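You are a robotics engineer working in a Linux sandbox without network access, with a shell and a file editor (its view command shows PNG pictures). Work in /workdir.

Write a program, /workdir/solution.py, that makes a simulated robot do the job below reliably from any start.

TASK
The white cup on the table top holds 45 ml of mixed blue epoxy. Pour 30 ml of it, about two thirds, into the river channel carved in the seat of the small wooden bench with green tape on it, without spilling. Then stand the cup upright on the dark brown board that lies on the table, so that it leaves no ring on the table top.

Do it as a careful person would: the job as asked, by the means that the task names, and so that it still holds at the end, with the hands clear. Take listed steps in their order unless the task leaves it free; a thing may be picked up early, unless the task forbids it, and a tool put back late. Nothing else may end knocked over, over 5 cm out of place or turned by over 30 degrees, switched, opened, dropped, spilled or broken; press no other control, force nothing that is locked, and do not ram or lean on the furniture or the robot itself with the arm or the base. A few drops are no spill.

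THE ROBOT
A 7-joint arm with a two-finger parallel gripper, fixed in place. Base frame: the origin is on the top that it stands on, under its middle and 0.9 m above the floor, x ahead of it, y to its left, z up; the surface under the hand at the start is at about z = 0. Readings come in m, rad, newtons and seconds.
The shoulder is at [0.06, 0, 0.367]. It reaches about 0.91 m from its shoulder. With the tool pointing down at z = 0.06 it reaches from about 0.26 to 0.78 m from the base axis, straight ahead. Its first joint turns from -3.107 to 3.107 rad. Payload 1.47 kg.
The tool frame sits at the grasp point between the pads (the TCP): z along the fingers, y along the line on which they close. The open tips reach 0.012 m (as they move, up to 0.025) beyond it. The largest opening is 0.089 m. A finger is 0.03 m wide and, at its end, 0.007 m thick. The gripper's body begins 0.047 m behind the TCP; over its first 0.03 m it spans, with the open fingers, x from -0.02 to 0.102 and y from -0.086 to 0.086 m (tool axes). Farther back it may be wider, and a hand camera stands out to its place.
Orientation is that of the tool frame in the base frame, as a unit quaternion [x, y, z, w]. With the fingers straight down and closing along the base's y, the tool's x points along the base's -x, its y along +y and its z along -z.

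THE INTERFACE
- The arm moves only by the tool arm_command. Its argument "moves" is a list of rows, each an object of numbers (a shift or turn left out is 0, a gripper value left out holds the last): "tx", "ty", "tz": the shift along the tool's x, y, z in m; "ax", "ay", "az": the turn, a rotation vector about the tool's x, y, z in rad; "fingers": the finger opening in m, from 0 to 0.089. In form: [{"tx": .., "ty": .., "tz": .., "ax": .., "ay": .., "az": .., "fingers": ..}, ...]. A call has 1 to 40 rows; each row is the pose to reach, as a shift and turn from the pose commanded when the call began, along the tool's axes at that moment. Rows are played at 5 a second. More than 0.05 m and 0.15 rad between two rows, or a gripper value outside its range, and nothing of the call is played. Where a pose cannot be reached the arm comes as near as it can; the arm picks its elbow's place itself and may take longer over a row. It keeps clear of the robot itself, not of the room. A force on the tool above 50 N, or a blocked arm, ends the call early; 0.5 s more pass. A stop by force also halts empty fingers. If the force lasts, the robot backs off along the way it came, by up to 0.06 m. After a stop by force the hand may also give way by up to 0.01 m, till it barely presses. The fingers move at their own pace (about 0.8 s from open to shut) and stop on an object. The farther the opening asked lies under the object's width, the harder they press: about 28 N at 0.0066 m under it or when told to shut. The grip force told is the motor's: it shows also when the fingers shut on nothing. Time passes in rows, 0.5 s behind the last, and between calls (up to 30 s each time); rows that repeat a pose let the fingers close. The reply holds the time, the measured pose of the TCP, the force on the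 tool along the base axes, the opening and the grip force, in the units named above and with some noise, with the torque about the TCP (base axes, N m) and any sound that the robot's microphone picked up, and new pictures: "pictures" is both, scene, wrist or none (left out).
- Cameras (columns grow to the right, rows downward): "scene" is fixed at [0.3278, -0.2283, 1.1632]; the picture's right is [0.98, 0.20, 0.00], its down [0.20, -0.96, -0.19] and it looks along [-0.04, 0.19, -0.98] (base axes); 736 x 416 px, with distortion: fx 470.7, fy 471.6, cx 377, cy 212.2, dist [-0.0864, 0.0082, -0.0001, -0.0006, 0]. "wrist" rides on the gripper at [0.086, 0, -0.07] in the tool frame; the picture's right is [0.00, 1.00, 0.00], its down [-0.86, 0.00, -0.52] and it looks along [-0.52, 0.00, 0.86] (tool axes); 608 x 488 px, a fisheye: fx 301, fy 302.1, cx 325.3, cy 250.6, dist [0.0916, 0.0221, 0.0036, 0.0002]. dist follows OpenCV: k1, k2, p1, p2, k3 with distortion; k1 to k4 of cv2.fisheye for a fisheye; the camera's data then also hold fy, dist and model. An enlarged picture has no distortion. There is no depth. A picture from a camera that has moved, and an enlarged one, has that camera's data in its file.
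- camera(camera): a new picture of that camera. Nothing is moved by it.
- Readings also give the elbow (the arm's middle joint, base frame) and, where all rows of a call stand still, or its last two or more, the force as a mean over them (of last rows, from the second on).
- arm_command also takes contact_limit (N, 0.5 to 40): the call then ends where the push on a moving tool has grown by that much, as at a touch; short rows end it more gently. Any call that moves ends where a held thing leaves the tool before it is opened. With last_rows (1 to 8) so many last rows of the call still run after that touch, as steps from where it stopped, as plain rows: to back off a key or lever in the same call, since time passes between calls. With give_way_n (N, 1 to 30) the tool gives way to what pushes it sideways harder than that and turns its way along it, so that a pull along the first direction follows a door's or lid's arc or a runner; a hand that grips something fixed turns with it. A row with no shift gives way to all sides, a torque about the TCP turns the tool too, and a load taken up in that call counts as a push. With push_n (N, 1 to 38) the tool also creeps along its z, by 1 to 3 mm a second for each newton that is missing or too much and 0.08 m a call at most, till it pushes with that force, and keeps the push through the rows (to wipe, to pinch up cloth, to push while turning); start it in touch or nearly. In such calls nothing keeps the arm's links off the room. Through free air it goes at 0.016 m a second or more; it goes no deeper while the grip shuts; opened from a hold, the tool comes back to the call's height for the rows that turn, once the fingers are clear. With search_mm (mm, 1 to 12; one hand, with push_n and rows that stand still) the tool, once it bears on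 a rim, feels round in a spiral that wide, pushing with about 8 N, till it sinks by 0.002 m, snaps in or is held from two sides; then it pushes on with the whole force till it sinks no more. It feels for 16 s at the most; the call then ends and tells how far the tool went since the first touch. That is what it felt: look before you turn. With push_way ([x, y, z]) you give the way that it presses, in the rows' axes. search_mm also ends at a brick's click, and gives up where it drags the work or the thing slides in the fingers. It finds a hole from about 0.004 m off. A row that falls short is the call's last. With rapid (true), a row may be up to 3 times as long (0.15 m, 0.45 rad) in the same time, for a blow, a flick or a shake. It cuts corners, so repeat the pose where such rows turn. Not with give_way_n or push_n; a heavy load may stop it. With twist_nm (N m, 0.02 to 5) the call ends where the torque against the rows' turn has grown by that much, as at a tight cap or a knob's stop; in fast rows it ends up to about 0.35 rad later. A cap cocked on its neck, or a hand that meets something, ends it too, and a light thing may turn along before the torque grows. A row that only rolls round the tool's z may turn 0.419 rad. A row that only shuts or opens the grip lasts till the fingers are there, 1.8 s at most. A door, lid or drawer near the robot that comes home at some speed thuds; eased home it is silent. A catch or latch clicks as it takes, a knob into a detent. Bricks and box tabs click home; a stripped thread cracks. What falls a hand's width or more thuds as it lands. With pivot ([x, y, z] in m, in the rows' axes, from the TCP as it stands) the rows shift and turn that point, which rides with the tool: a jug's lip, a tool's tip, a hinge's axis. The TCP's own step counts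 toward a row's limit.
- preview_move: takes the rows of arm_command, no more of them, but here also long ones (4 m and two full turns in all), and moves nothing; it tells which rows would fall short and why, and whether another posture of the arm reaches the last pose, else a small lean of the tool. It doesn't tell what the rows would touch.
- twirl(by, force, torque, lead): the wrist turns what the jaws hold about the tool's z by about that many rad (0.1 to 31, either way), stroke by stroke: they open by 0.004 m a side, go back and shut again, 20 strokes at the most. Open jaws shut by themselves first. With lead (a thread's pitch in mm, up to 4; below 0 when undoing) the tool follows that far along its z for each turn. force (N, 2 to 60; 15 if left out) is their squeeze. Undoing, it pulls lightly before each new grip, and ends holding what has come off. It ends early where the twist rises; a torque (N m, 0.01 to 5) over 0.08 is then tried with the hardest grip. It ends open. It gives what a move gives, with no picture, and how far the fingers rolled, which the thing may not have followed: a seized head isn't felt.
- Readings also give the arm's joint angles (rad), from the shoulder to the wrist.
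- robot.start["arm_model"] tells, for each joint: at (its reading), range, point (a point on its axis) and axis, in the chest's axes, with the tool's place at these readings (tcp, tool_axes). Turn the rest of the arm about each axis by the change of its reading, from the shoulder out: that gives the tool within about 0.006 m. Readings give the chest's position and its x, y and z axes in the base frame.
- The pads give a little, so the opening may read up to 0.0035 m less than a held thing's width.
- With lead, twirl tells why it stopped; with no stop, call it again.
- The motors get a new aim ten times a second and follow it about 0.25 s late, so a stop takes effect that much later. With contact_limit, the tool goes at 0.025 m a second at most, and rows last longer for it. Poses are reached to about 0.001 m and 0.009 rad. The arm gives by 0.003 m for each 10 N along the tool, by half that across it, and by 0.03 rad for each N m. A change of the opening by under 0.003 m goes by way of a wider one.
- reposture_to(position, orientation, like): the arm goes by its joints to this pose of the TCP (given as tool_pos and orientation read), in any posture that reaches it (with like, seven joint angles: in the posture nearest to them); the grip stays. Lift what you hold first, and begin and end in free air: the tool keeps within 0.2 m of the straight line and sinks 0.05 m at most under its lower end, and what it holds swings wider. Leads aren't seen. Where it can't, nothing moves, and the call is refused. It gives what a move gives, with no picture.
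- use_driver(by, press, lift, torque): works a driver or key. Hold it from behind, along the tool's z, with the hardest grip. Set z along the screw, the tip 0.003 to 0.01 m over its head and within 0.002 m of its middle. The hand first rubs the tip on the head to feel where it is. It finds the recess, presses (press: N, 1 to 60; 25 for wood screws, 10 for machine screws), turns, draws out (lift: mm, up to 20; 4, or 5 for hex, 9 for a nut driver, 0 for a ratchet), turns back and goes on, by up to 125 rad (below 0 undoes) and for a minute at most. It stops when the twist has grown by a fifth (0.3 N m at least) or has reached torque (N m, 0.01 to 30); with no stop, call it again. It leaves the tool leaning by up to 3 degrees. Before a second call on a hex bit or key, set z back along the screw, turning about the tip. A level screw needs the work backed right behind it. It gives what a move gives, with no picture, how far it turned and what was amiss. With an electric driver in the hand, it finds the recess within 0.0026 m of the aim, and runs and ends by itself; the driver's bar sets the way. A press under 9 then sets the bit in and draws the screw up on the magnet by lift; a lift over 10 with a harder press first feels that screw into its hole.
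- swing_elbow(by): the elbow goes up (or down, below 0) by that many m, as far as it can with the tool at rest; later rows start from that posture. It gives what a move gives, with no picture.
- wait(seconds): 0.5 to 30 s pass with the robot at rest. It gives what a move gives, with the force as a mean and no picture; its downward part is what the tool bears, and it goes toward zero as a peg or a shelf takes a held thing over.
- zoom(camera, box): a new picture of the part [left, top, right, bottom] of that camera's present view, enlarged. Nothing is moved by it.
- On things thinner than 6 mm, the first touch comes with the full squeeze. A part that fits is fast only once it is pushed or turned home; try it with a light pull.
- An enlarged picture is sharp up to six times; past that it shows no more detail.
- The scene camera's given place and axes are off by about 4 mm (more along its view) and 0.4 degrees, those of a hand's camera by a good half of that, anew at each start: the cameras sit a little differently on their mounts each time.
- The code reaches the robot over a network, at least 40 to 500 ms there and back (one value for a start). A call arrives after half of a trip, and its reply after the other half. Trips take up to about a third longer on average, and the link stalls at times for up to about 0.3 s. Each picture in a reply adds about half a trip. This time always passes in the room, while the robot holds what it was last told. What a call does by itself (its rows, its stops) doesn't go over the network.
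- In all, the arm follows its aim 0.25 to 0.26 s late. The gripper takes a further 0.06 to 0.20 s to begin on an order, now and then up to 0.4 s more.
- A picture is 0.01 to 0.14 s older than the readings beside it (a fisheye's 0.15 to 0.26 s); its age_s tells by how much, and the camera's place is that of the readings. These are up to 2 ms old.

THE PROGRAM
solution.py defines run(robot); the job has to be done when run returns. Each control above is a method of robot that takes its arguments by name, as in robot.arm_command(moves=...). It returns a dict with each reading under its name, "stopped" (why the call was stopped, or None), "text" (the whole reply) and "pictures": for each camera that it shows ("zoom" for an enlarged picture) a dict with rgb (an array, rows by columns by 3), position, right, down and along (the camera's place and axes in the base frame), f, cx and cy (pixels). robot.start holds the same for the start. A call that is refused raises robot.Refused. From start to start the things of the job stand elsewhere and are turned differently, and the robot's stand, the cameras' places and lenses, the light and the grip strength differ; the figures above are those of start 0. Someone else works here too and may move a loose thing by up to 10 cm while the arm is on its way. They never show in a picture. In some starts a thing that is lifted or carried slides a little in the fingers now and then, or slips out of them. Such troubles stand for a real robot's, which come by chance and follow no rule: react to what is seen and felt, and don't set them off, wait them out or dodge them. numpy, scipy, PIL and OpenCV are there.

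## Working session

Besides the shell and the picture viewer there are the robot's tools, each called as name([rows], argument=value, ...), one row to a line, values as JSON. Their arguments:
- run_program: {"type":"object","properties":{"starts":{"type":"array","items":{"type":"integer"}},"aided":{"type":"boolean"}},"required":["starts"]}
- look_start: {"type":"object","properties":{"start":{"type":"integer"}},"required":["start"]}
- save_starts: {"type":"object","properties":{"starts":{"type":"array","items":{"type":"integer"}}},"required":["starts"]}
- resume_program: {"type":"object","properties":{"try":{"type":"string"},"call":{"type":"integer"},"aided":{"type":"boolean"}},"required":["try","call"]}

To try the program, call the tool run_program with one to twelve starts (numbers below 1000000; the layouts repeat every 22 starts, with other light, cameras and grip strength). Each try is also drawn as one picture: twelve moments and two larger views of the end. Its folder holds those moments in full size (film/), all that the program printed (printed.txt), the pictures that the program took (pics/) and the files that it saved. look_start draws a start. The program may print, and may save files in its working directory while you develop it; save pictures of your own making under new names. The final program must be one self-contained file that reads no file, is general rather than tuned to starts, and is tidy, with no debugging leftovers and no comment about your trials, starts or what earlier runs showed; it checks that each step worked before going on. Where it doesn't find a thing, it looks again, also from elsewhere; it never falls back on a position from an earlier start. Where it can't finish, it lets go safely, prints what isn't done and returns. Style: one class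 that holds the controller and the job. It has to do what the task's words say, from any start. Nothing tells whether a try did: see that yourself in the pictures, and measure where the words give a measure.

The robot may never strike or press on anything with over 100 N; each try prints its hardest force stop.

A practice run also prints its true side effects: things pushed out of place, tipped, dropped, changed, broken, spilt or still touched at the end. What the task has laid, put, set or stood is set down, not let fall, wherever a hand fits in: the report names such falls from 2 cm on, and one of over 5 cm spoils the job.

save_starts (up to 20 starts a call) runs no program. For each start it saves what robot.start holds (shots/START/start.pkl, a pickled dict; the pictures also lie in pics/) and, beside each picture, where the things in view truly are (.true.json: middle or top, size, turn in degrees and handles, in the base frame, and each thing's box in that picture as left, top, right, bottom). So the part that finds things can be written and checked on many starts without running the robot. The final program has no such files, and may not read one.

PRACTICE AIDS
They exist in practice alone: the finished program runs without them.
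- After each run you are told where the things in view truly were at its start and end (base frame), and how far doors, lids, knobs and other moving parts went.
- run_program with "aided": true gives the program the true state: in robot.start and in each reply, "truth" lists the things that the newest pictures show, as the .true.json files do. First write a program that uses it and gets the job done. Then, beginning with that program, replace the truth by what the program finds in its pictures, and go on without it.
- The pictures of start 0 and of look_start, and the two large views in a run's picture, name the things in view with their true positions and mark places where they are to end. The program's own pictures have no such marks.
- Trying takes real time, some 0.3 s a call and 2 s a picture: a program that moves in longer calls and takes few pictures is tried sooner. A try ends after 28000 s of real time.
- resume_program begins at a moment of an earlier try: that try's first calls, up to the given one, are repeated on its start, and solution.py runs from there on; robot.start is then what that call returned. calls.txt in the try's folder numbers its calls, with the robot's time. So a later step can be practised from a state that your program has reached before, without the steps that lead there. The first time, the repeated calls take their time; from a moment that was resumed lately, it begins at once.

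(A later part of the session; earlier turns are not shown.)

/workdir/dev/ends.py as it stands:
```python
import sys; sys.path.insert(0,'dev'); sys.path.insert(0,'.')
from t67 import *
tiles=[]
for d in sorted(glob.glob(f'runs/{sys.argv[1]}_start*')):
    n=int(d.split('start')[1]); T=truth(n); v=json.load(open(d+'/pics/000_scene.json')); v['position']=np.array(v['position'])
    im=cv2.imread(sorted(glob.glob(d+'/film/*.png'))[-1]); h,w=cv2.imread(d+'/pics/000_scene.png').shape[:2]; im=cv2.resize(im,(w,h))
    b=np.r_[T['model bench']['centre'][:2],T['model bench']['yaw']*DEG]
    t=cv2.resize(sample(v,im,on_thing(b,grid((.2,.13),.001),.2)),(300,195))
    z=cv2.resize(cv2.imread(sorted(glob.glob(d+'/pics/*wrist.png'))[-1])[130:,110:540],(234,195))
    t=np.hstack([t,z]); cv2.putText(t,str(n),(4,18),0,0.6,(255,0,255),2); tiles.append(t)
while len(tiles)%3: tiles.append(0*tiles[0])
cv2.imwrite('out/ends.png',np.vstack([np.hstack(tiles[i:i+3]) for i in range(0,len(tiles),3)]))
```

run_program(starts=[184,185,186,187,188,189,190,191,192,193])

```text
start 184: the program ran to its end; ended at 143 s after 62 calls; force stops 0; side effects: none; picture: runs/068_start184/film.png
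truly, at the start (base frame, m): mixing cup middle [0.625, -0.221, 0.047], turned -14.0 degrees; model bench middle [0.762, -0.046, 0.1], turned 166.0 degrees; walnut offcut middle [0.639, -0.341, 0.01], turned -93.0 degrees; rasp disc middle [0.283, -0.057, 0.101], turned to 0.0 degrees (shut 0.0, open 360.0); long tape strip middle [0.719, 0.039, 0.178], turned 166.0 degrees; angle grinder middle [0.328, 0.055, 0.043], turned 68.0 degrees; grinder switch middle [0.285, 0.042, 0.037], slid to 0.0 (shut 0.0, open 0.012)
truly, at the end (base frame, m): mixing cup middle [0.639, -0.34, 0.066], turned -7.0 degrees; model bench middle [0.762, -0.046, 0.1], turned 166.0 degrees; walnut offcut middle [0.639, -0.341, 0.01], turned -93.0 degrees
truly, parts that move: rasp disc turns from 0 (shut) to 360 (open) degrees: 0 at the start, 0 to 0 on the way, 0 at the end; grinder switch slides from 0 (shut) to 12 (open) mm: 0 at the start, 0 to 0 on the way, 0 at the end; cam clamp lever turns from 0 (shut) to 90 (open) degrees: 0 at the start, 0 to 0 on the way, 0 at the end; tape tail turns from -8 (shut) to 120 (open) degrees: 0 at the start, 0 to 0 on the way, 0 at the end
Poured about 30 ml into the channel.
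The cup stands on the board.

start 185: the program ran to its end; ended at 118 s after 63 calls; force stops 0; side effects: none; picture: runs/068_start185/film.png
truly, at the start (base frame, m): mixing cup middle [0.569, -0.169, 0.047], turned 108.0 degrees; model bench middle [0.764, -0.056, 0.1], turned -70.0 degrees; walnut offcut middle [0.622, -0.474, 0.01], turned 142.0 degrees; short tape strip middle [0.657, 0.028, 0.183], turned -70.0 degrees; rasp disc middle [0.283, -0.057, 0.101], turned to 0.0 degrees (shut 0.0, open 360.0); angle grinder middle [0.328, 0.055, 0.043], turned 68.0 degrees; grinder switch middle [0.285, 0.042, 0.037], slid to 0.0 (shut 0.0, open 0.012)
truly, at the end (base frame, m): mixing cup middle [0.621, -0.475, 0.066], turned 36.0 degrees; model bench middle [0.764, -0.056, 0.1], turned -70.0 degrees; walnut offcut middle [0.622, -0.474, 0.01], turned 142.0 degrees; long tape strip middle [0.733, -0.136, 0.178], turned -70.0 degrees
truly, parts that move: rasp disc turns from 0 (shut) to 360 (open) degrees: 0 at the start, 0 to 0 on the way, 0 at the end; grinder switch slides from 0 (shut) to 12 (open) mm: 0 at the start, 0 to 0 on the way, 0 at the end; cam clamp lever turns from 0 (shut) to 90 (open) degrees: 0 at the start, 0 to 0 on the way, 0 at the end
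Poured about 30 ml into the channel.
The cup stands on the board.

start 186: the program ran to its end; ended at 132 s after 69 calls; force stops 0; side effects: none; picture: runs/068_start186/film.png
truly, at the start (base frame, m): mixing cup middle [0.586, 0.027, 0.047], turned -91.0 degrees; model bench middle [0.251, -0.23, 0.1], turned 9.0 degrees; walnut offcut middle [0.371, 0.096, 0.01], turned 169.0 degrees
truly, at the end (base frame, m): mixing cup middle [0.362, 0.076, 0.066], turned -164.0 degrees; model bench middle [0.251, -0.23, 0.1], turned 9.0 degrees; walnut offcut middle [0.371, 0.096, 0.01], turned 169.0 degrees; long tape strip middle [0.32, -0.275, 0.178], turned 9.0 degrees
truly, parts that move: rasp disc turns from 0 (shut) to 360 (open) degrees: 0 at the start, 0 to 0 on the way, 0 at the end; cam clamp lever turns from 0 (shut) to 90 (open) degrees: 0 at the start, 0 to 0 on the way, 0 at the end; grinder switch slides from 0 (shut) to 12 (open) mm: 0 at the start, 0 to 0 on the way, 0 at the end; tape tail turns from -8 (shut) to 120 (open) degrees: 0 at the start, 0 to 0 on the way, 0 at the end
Poured about 28 ml into the channel.
The cup stands on the board.

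start 187: the program ran to its end; ended at 121 s after 62 calls; force stops 0; side effects: none; picture: runs/068_start187/film.png
truly, at the start (base frame, m): mixing cup middle [0.735, -0.355, 0.047], turned -3.0 degrees; model bench middle [0.567, -0.076, 0.1], turned -153.0 degrees; walnut offcut middle [0.543, -0.502, 0.01], turned 98.0 degrees; long tape strip middle [0.481, -0.055, 0.178], turned -153.0 degrees; rasp disc middle [0.233, -0.057, 0.101], turned to 0.0 degrees (shut 0.0, open 360.0); short tape strip middle [0.638, 0.041, 0.183], turned -153.0 degrees; angle grinder middle [0.278, 0.055, 0.043], turned 68.0 degrees; grinder switch middle [0.235, 0.042, 0.037], slid to 0.0 (shut 0.0, open 0.012)
truly, at the end (base frame, m): mixing cup middle [0.543, -0.499, 0.066], turned -8.0 degrees; model bench middle [0.567, -0.076, 0.1], turned -153.0 degrees; walnut offcut middle [0.543, -0.502, 0.01], turned 98.0 degrees
truly, parts that move: rasp disc turns from 0 (shut) to 360 (open) degrees: 0 at the start, 0 to 0 on the way, 0 at the end; grinder switch slides from 0 (shut) to 12 (open) mm: 0 at the start, 0 to 0 on the way, 0 at the end; cam clamp lever turns from 0 (shut) to 90 (open) degrees: 0 at the start, 0 to 0 on the way, 0 at the end
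Poured about 28 ml into the channel.
The cup stands on the board.

start 188: the program ran to its end; ended at 116 s after 62 calls; force stops 0; side effects: none; picture: runs/068_start188/film.png
truly, at the start (base frame, m): mixing cup middle [0.3, -0.468, 0.047], turned -172.0 degrees; model bench middle [0.55, -0.642, 0.1], turned -136.0 degrees; walnut offcut middle [0.19, -0.624, 0.01], turned 23.0 degrees
truly, at the end (base frame, m): mixing cup middle [0.193, -0.626, 0.066], turned -154.0 degrees; model bench middle [0.55, -0.642, 0.1], turned -136.0 degrees; walnut offcut middle [0.19, -0.624, 0.01], turned 23.0 degrees; long tape strip middle [0.469, -0.643, 0.178], turned -136.0 degrees; short tape strip middle [0.587, -0.517, 0.183], turned -136.0 degrees
truly, parts that move: rasp disc turns from 0 (shut) to 360 (open) degrees: 0 at the start, 0 to 0 on the way, 0 at the end; grinder switch slides from 0 (shut) to 12 (open) mm: 0 at the start, 0 to 0 on the way, 0 at the end; cam clamp lever turns from 0 (shut) to 90 (open) degrees: 0 at the start, 0 to 0 on the way, 0 at the end
Poured about 29 ml into the channel.
The cup stands on the board.

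start 189: the program ran to its end; ended at 131 s after 62 calls; force stops 0; side effects: none; picture: runs/068_start189/film.png
truly, at the start (base frame, m): mixing cup middle [0.272, 0.127, 0.047], turned 22.0 degrees; model bench middle [0.275, -0.257, 0.1], turned -175.0 degrees; walnut offcut middle [0.568, 0.153, 0.01], turned -71.0 degrees; short tape strip middle [0.382, -0.179, 0.183], turned -175.0 degrees
truly, at the end (base frame, m): mixing cup middle [0.548, 0.146, 0.066], turned -40.0 degrees; model bench middle [0.275, -0.257, 0.1], turned -175.0 degrees; walnut offcut middle [0.568, 0.153, 0.01], turned -71.0 degrees; short tape strip middle [0.382, -0.179, 0.183], turned -175.0 degrees; rasp disc middle [0.767, -0.143, 0.101], turned to 0.0 degrees (shut 0.0, open 360.0); cam clamp lever middle [0.778, 0.026, 0.016], turned to 0.0 degrees (shut 0.0, open 90.0)
truly, parts that move: tape tail turns from -8 (shut) to 120 (open) degrees: 0 at the start, 0 to 0 on the way, 0 at the end; cam clamp lever turns from 0 (shut) to 90 (open) degrees: 0 at the start, 0 to 0 on the way, 0 at the end; rasp disc turns from 0 (shut) to 360 (open) degrees: 0 at the start, 0 to 0 on the way, 0 at the end; grinder switch slides from 0 (shut) to 12 (open) mm: 0 at the start, 0 to 0 on the way, 0 at the end
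Poured about 30 ml into the channel.
The cup stands on the board.

start 190: the program ran to its end; ended at 132 s after 62 calls; force stops 0; side effects: none; picture: runs/068_start190/film.png
truly, at the start (base frame, m): mixing cup middle [0.465, 0.027, 0.047], turned 48.0 degrees; model bench middle [0.336, -0.379, 0.1], turned 72.0 degrees; walnut offcut middle [0.292, 0.319, 0.01], turned 73.0 degrees; long tape strip middle [0.423, -0.339, 0.178], turned 72.0 degrees; short tape strip middle [0.363, -0.509, 0.183], turned 72.0 degrees
truly, at the end (base frame, m): mixing cup middle [0.29, 0.315, 0.066], turned 59.0 degrees; model bench middle [0.336, -0.379, 0.1], turned 72.0 degrees; walnut offcut middle [0.292, 0.319, 0.01], turned 72.0 degrees
truly, parts that move: cam clamp lever turns from 0 (shut) to 90 (open) degrees: 0 at the start, 0 to 0 on the way, 0 at the end; rasp disc turns from 0 (shut) to 360 (open) degrees: 0 at the start, 0 to 0 on the way, 0 at the end; grinder switch slides from 0 (shut) to 12 (open) mm: 0 at the start, 0 to 0 on the way, 0 at the end; tape tail turns from -8 (shut) to 120 (open) degrees: 0 at the start, 0 to 0 on the way, 0 at the end
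Poured about 28 ml into the channel.
The cup stands on the board.

start 191: the program ran to its end; ended at 190 s after 79 calls; force stops 0; side effects: none; picture: runs/068_start191/film.png
truly, at the start (base frame, m): mixing cup middle [0.473, -0.227, 0.047], turned 47.0 degrees; model bench middle [0.879, -0.205, 0.1], turned -108.0 degrees; walnut offcut middle [0.659, -0.563, 0.01], turned 116.0 degrees; rasp disc middle [0.333, -0.107, 0.101], turned to 0.0 degrees (shut 0.0, open 360.0)
truly, at the end (base frame, m): mixing cup middle [0.662, -0.566, 0.066], turned -42.0 degrees; model bench middle [0.879, -0.205, 0.1], turned -108.0 degrees; walnut offcut middle [0.659, -0.563, 0.01], turned 116.0 degrees; long tape strip middle [0.792, -0.244, 0.178], turned -108.0 degrees
truly, parts that move: rasp disc turns from 0 (shut) to 360 (open) degrees: 0 at the start, 0 to 0 on the way, 0 at the end; cam clamp lever turns from 0 (shut) to 90 (open) degrees: 0 at the start, 0 to 0 on the way, 0 at the end; grinder switch slides from 0 (shut) to 12 (open) mm: 0 at the start, 0 to 0 on the way, 0 at the end
Poured about 34 ml into the channel.
The cup stands on the board.

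start 192: the program ran to its end; ended at 137 s after 62 calls; force stops 0; side effects: none; picture: runs/068_start192/film.png
truly, at the start (base frame, m): mixing cup middle [0.239, 0.287, 0.047], turned -141.0 degrees; model bench middle [0.49, 0.183, 0.1], turned 129.0 degrees; walnut offcut middle [0.266, 0.615, 0.01], turned 90.0 degrees
truly, at the end (base frame, m): mixing cup middle [0.297, 0.612, 0.066], turned -35.0 degrees; model bench middle [0.49, 0.183, 0.1], turned 129.0 degrees; walnut offcut middle [0.266, 0.615, 0.01], turned 90.0 degrees; long tape strip middle [0.501, 0.27, 0.178], turned 129.0 degrees; cam clamp lever middle [0.532, 0.569, 0.016], turned to 0.0 degrees (shut 0.0, open 90.0)
truly, parts that move: cam clamp lever turns from 0 (shut) to 90 (open) degrees: 0 at the start, 0 to 0 on the way, 0 at the end; rasp disc turns from 0 (shut) to 360 (open) degrees: 0 at the start, 0 to 0 on the way, 0 at the end; tape tail turns from -8 (shut) to 120 (open) degrees: 0 at the start, 0 to 0 on the way, 0 at the end
Poured about 31 ml into the channel.
The cup stands on the board.

start 193: the program ran to its end; ended at 138 s after 64 calls; force stops 0; side effects: none; picture: runs/068_start193/film.png
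truly, at the start (base frame, m): mixing cup middle [0.368, 0.287, 0.047], turned 11.0 degrees; model bench middle [0.507, 0.042, 0.1], turned -42.0 degrees; walnut offcut middle [0.214, 0.409, 0.01], turned 149.0 degrees; short tape strip middle [0.378, 0.068, 0.183], turned -42.0 degrees; long tape strip middle [0.515, -0.039, 0.178], turned -42.0 degrees
truly, at the end (base frame, m): mixing cup middle [0.204, 0.392, 0.066], turned 6.0 degrees; model bench middle [0.507, 0.042, 0.1], turned -42.0 degrees; walnut offcut middle [0.214, 0.409, 0.01], turned 149.0 degrees
truly, parts that move: rasp disc turns from 0 (shut) to 360 (open) degrees: 0 at the start, 0 to 0 on the way, 0 at the end; cam clamp lever turns from 0 (shut) to 90 (open) degrees: 0 at the start, 0 to 0 on the way, 0 at the end; grinder switch slides from 0 (shut) to 12 (open) mm: 0 at the start, 0 to 0 on the way, 0 at the end; tape tail turns from -8 (shut) to 120 (open) degrees: 0 at the start, 0 to 0 on the way, 0 at the end
Poured about 31 ml into the channel.
The cup stands on the board.
```

```bash
cd /workdir; export OMP_NUM_THREADS=1 OPENBLAS_NUM_THREADS=1; python dev/ends.py 068; python dev/level.py 068 2>/dev/null
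```

```text
184 said 30 | first 47.4 (67) last 18.0 (71) poured 29.4 | area 64
185 said 30 | first 46.1 (68) last 14.7 (61) poured 31.4 | area 54
186 said 28 | first 45.8 (55) last 17.1 (59) poured 28.6 | area 62
187 said 28 | first 47.9 (65) last 19.5 (60) poured 28.4 | area 55
188 said 29 | first 48.8 (69) last 18.5 (66) poured 30.3 | area 56
189 said 30 | first 45.8 (50) last 17.4 (62) poured 28.4 | area 34
190 said 28 | first 49.0 (67) last 22.0 (62) poured 27.0 | area 51
191 said 34 | first 44.9 (54) last 10.1 (61) poured 34.8 | area 66
192 said 31 | first 47.3 (64) last 16.6 (59) poured 30.7 | area 62
193 said 31 | first 45.2 (67) last 10.6 (63) poured 34.6 | area 61
```

View /workdir/out/ends.png

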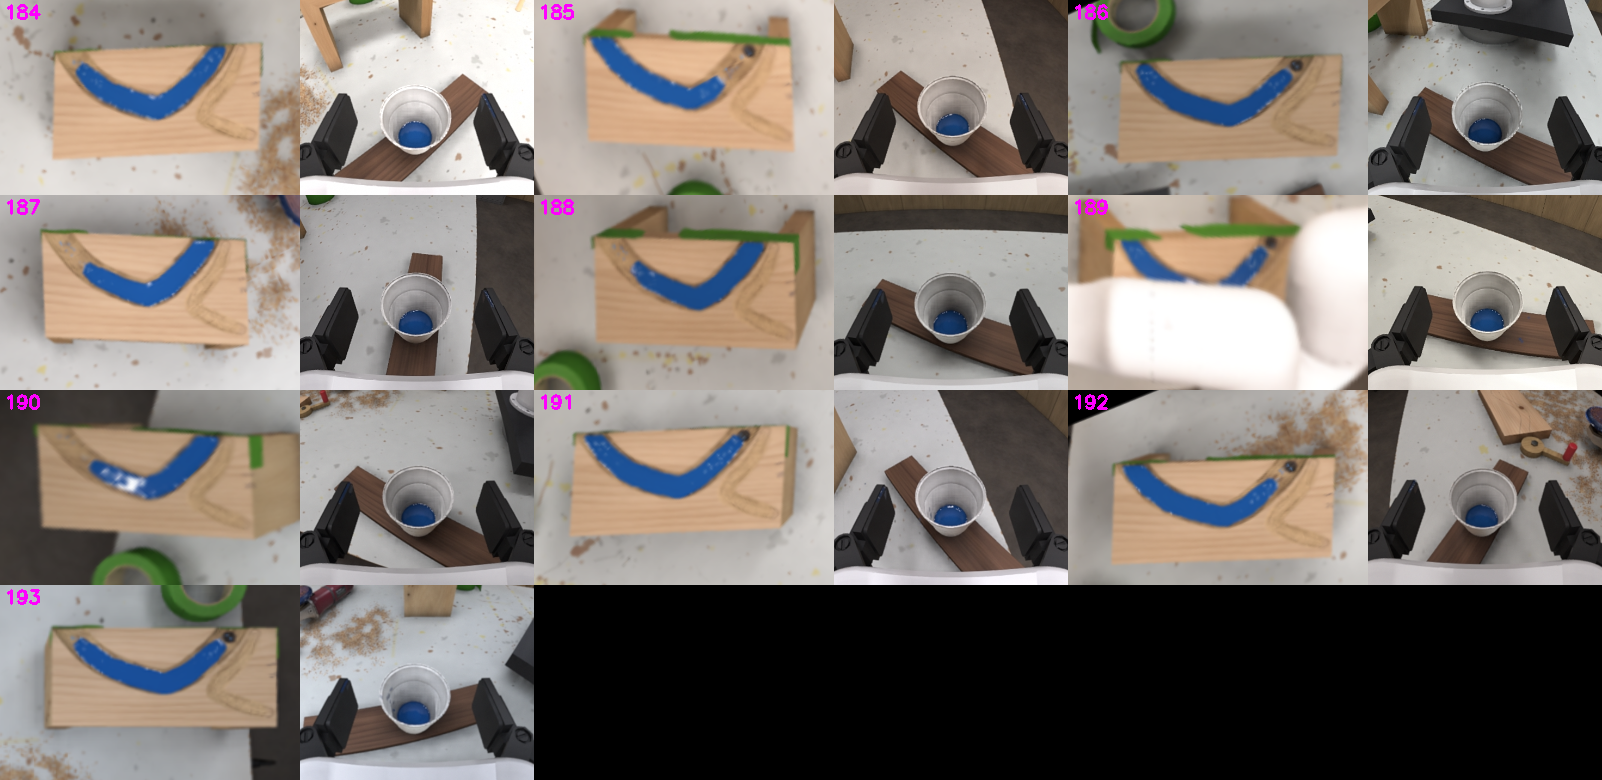

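View /workdir/out/t.png

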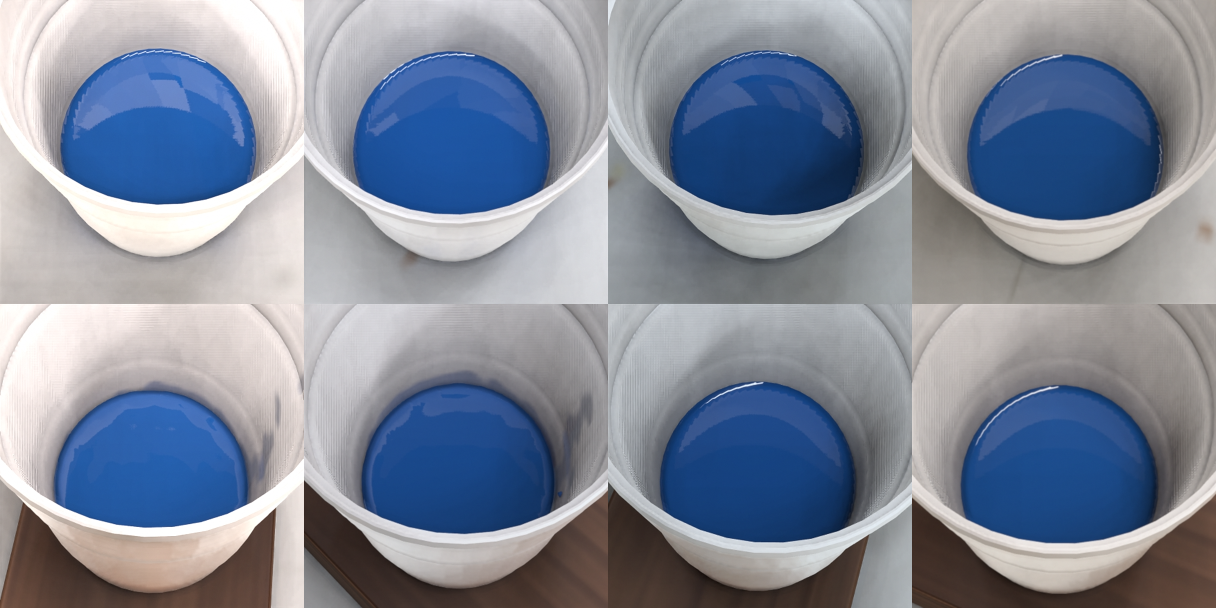

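```bash
cd /workdir; cmp solution.py runs/068_start193/solution.py && echo "same as tested"; grep -nE "open\(|pickle|truth|imwrite|^class |^import|^from|print\(" solution.py; awk 'length>100' solution.py | wc -l
```

```text
same as tested
3:from contextlib import suppress
5:import cv2
6:import numpy as np
7:from scipy import fft, ndimage
8:from scipy.optimize import least_squares
9:from scipy.spatial.transform import Rotation, Slerp
903:class EpoxyJob:
1614:            print(f"Trouble: {trouble}.")
1665:            print(f"Poured about {gone:.0f} ml into the channel.")
1667:            print(f"Not done: {POUR_ML:.0f} ml were to be poured; "
1670:            print("The cup stands on the board.")
1672:            print("Not done: the cup is not on the board.")
1674:            print("Not done: found no safe place to let go of the cup.")
0
```

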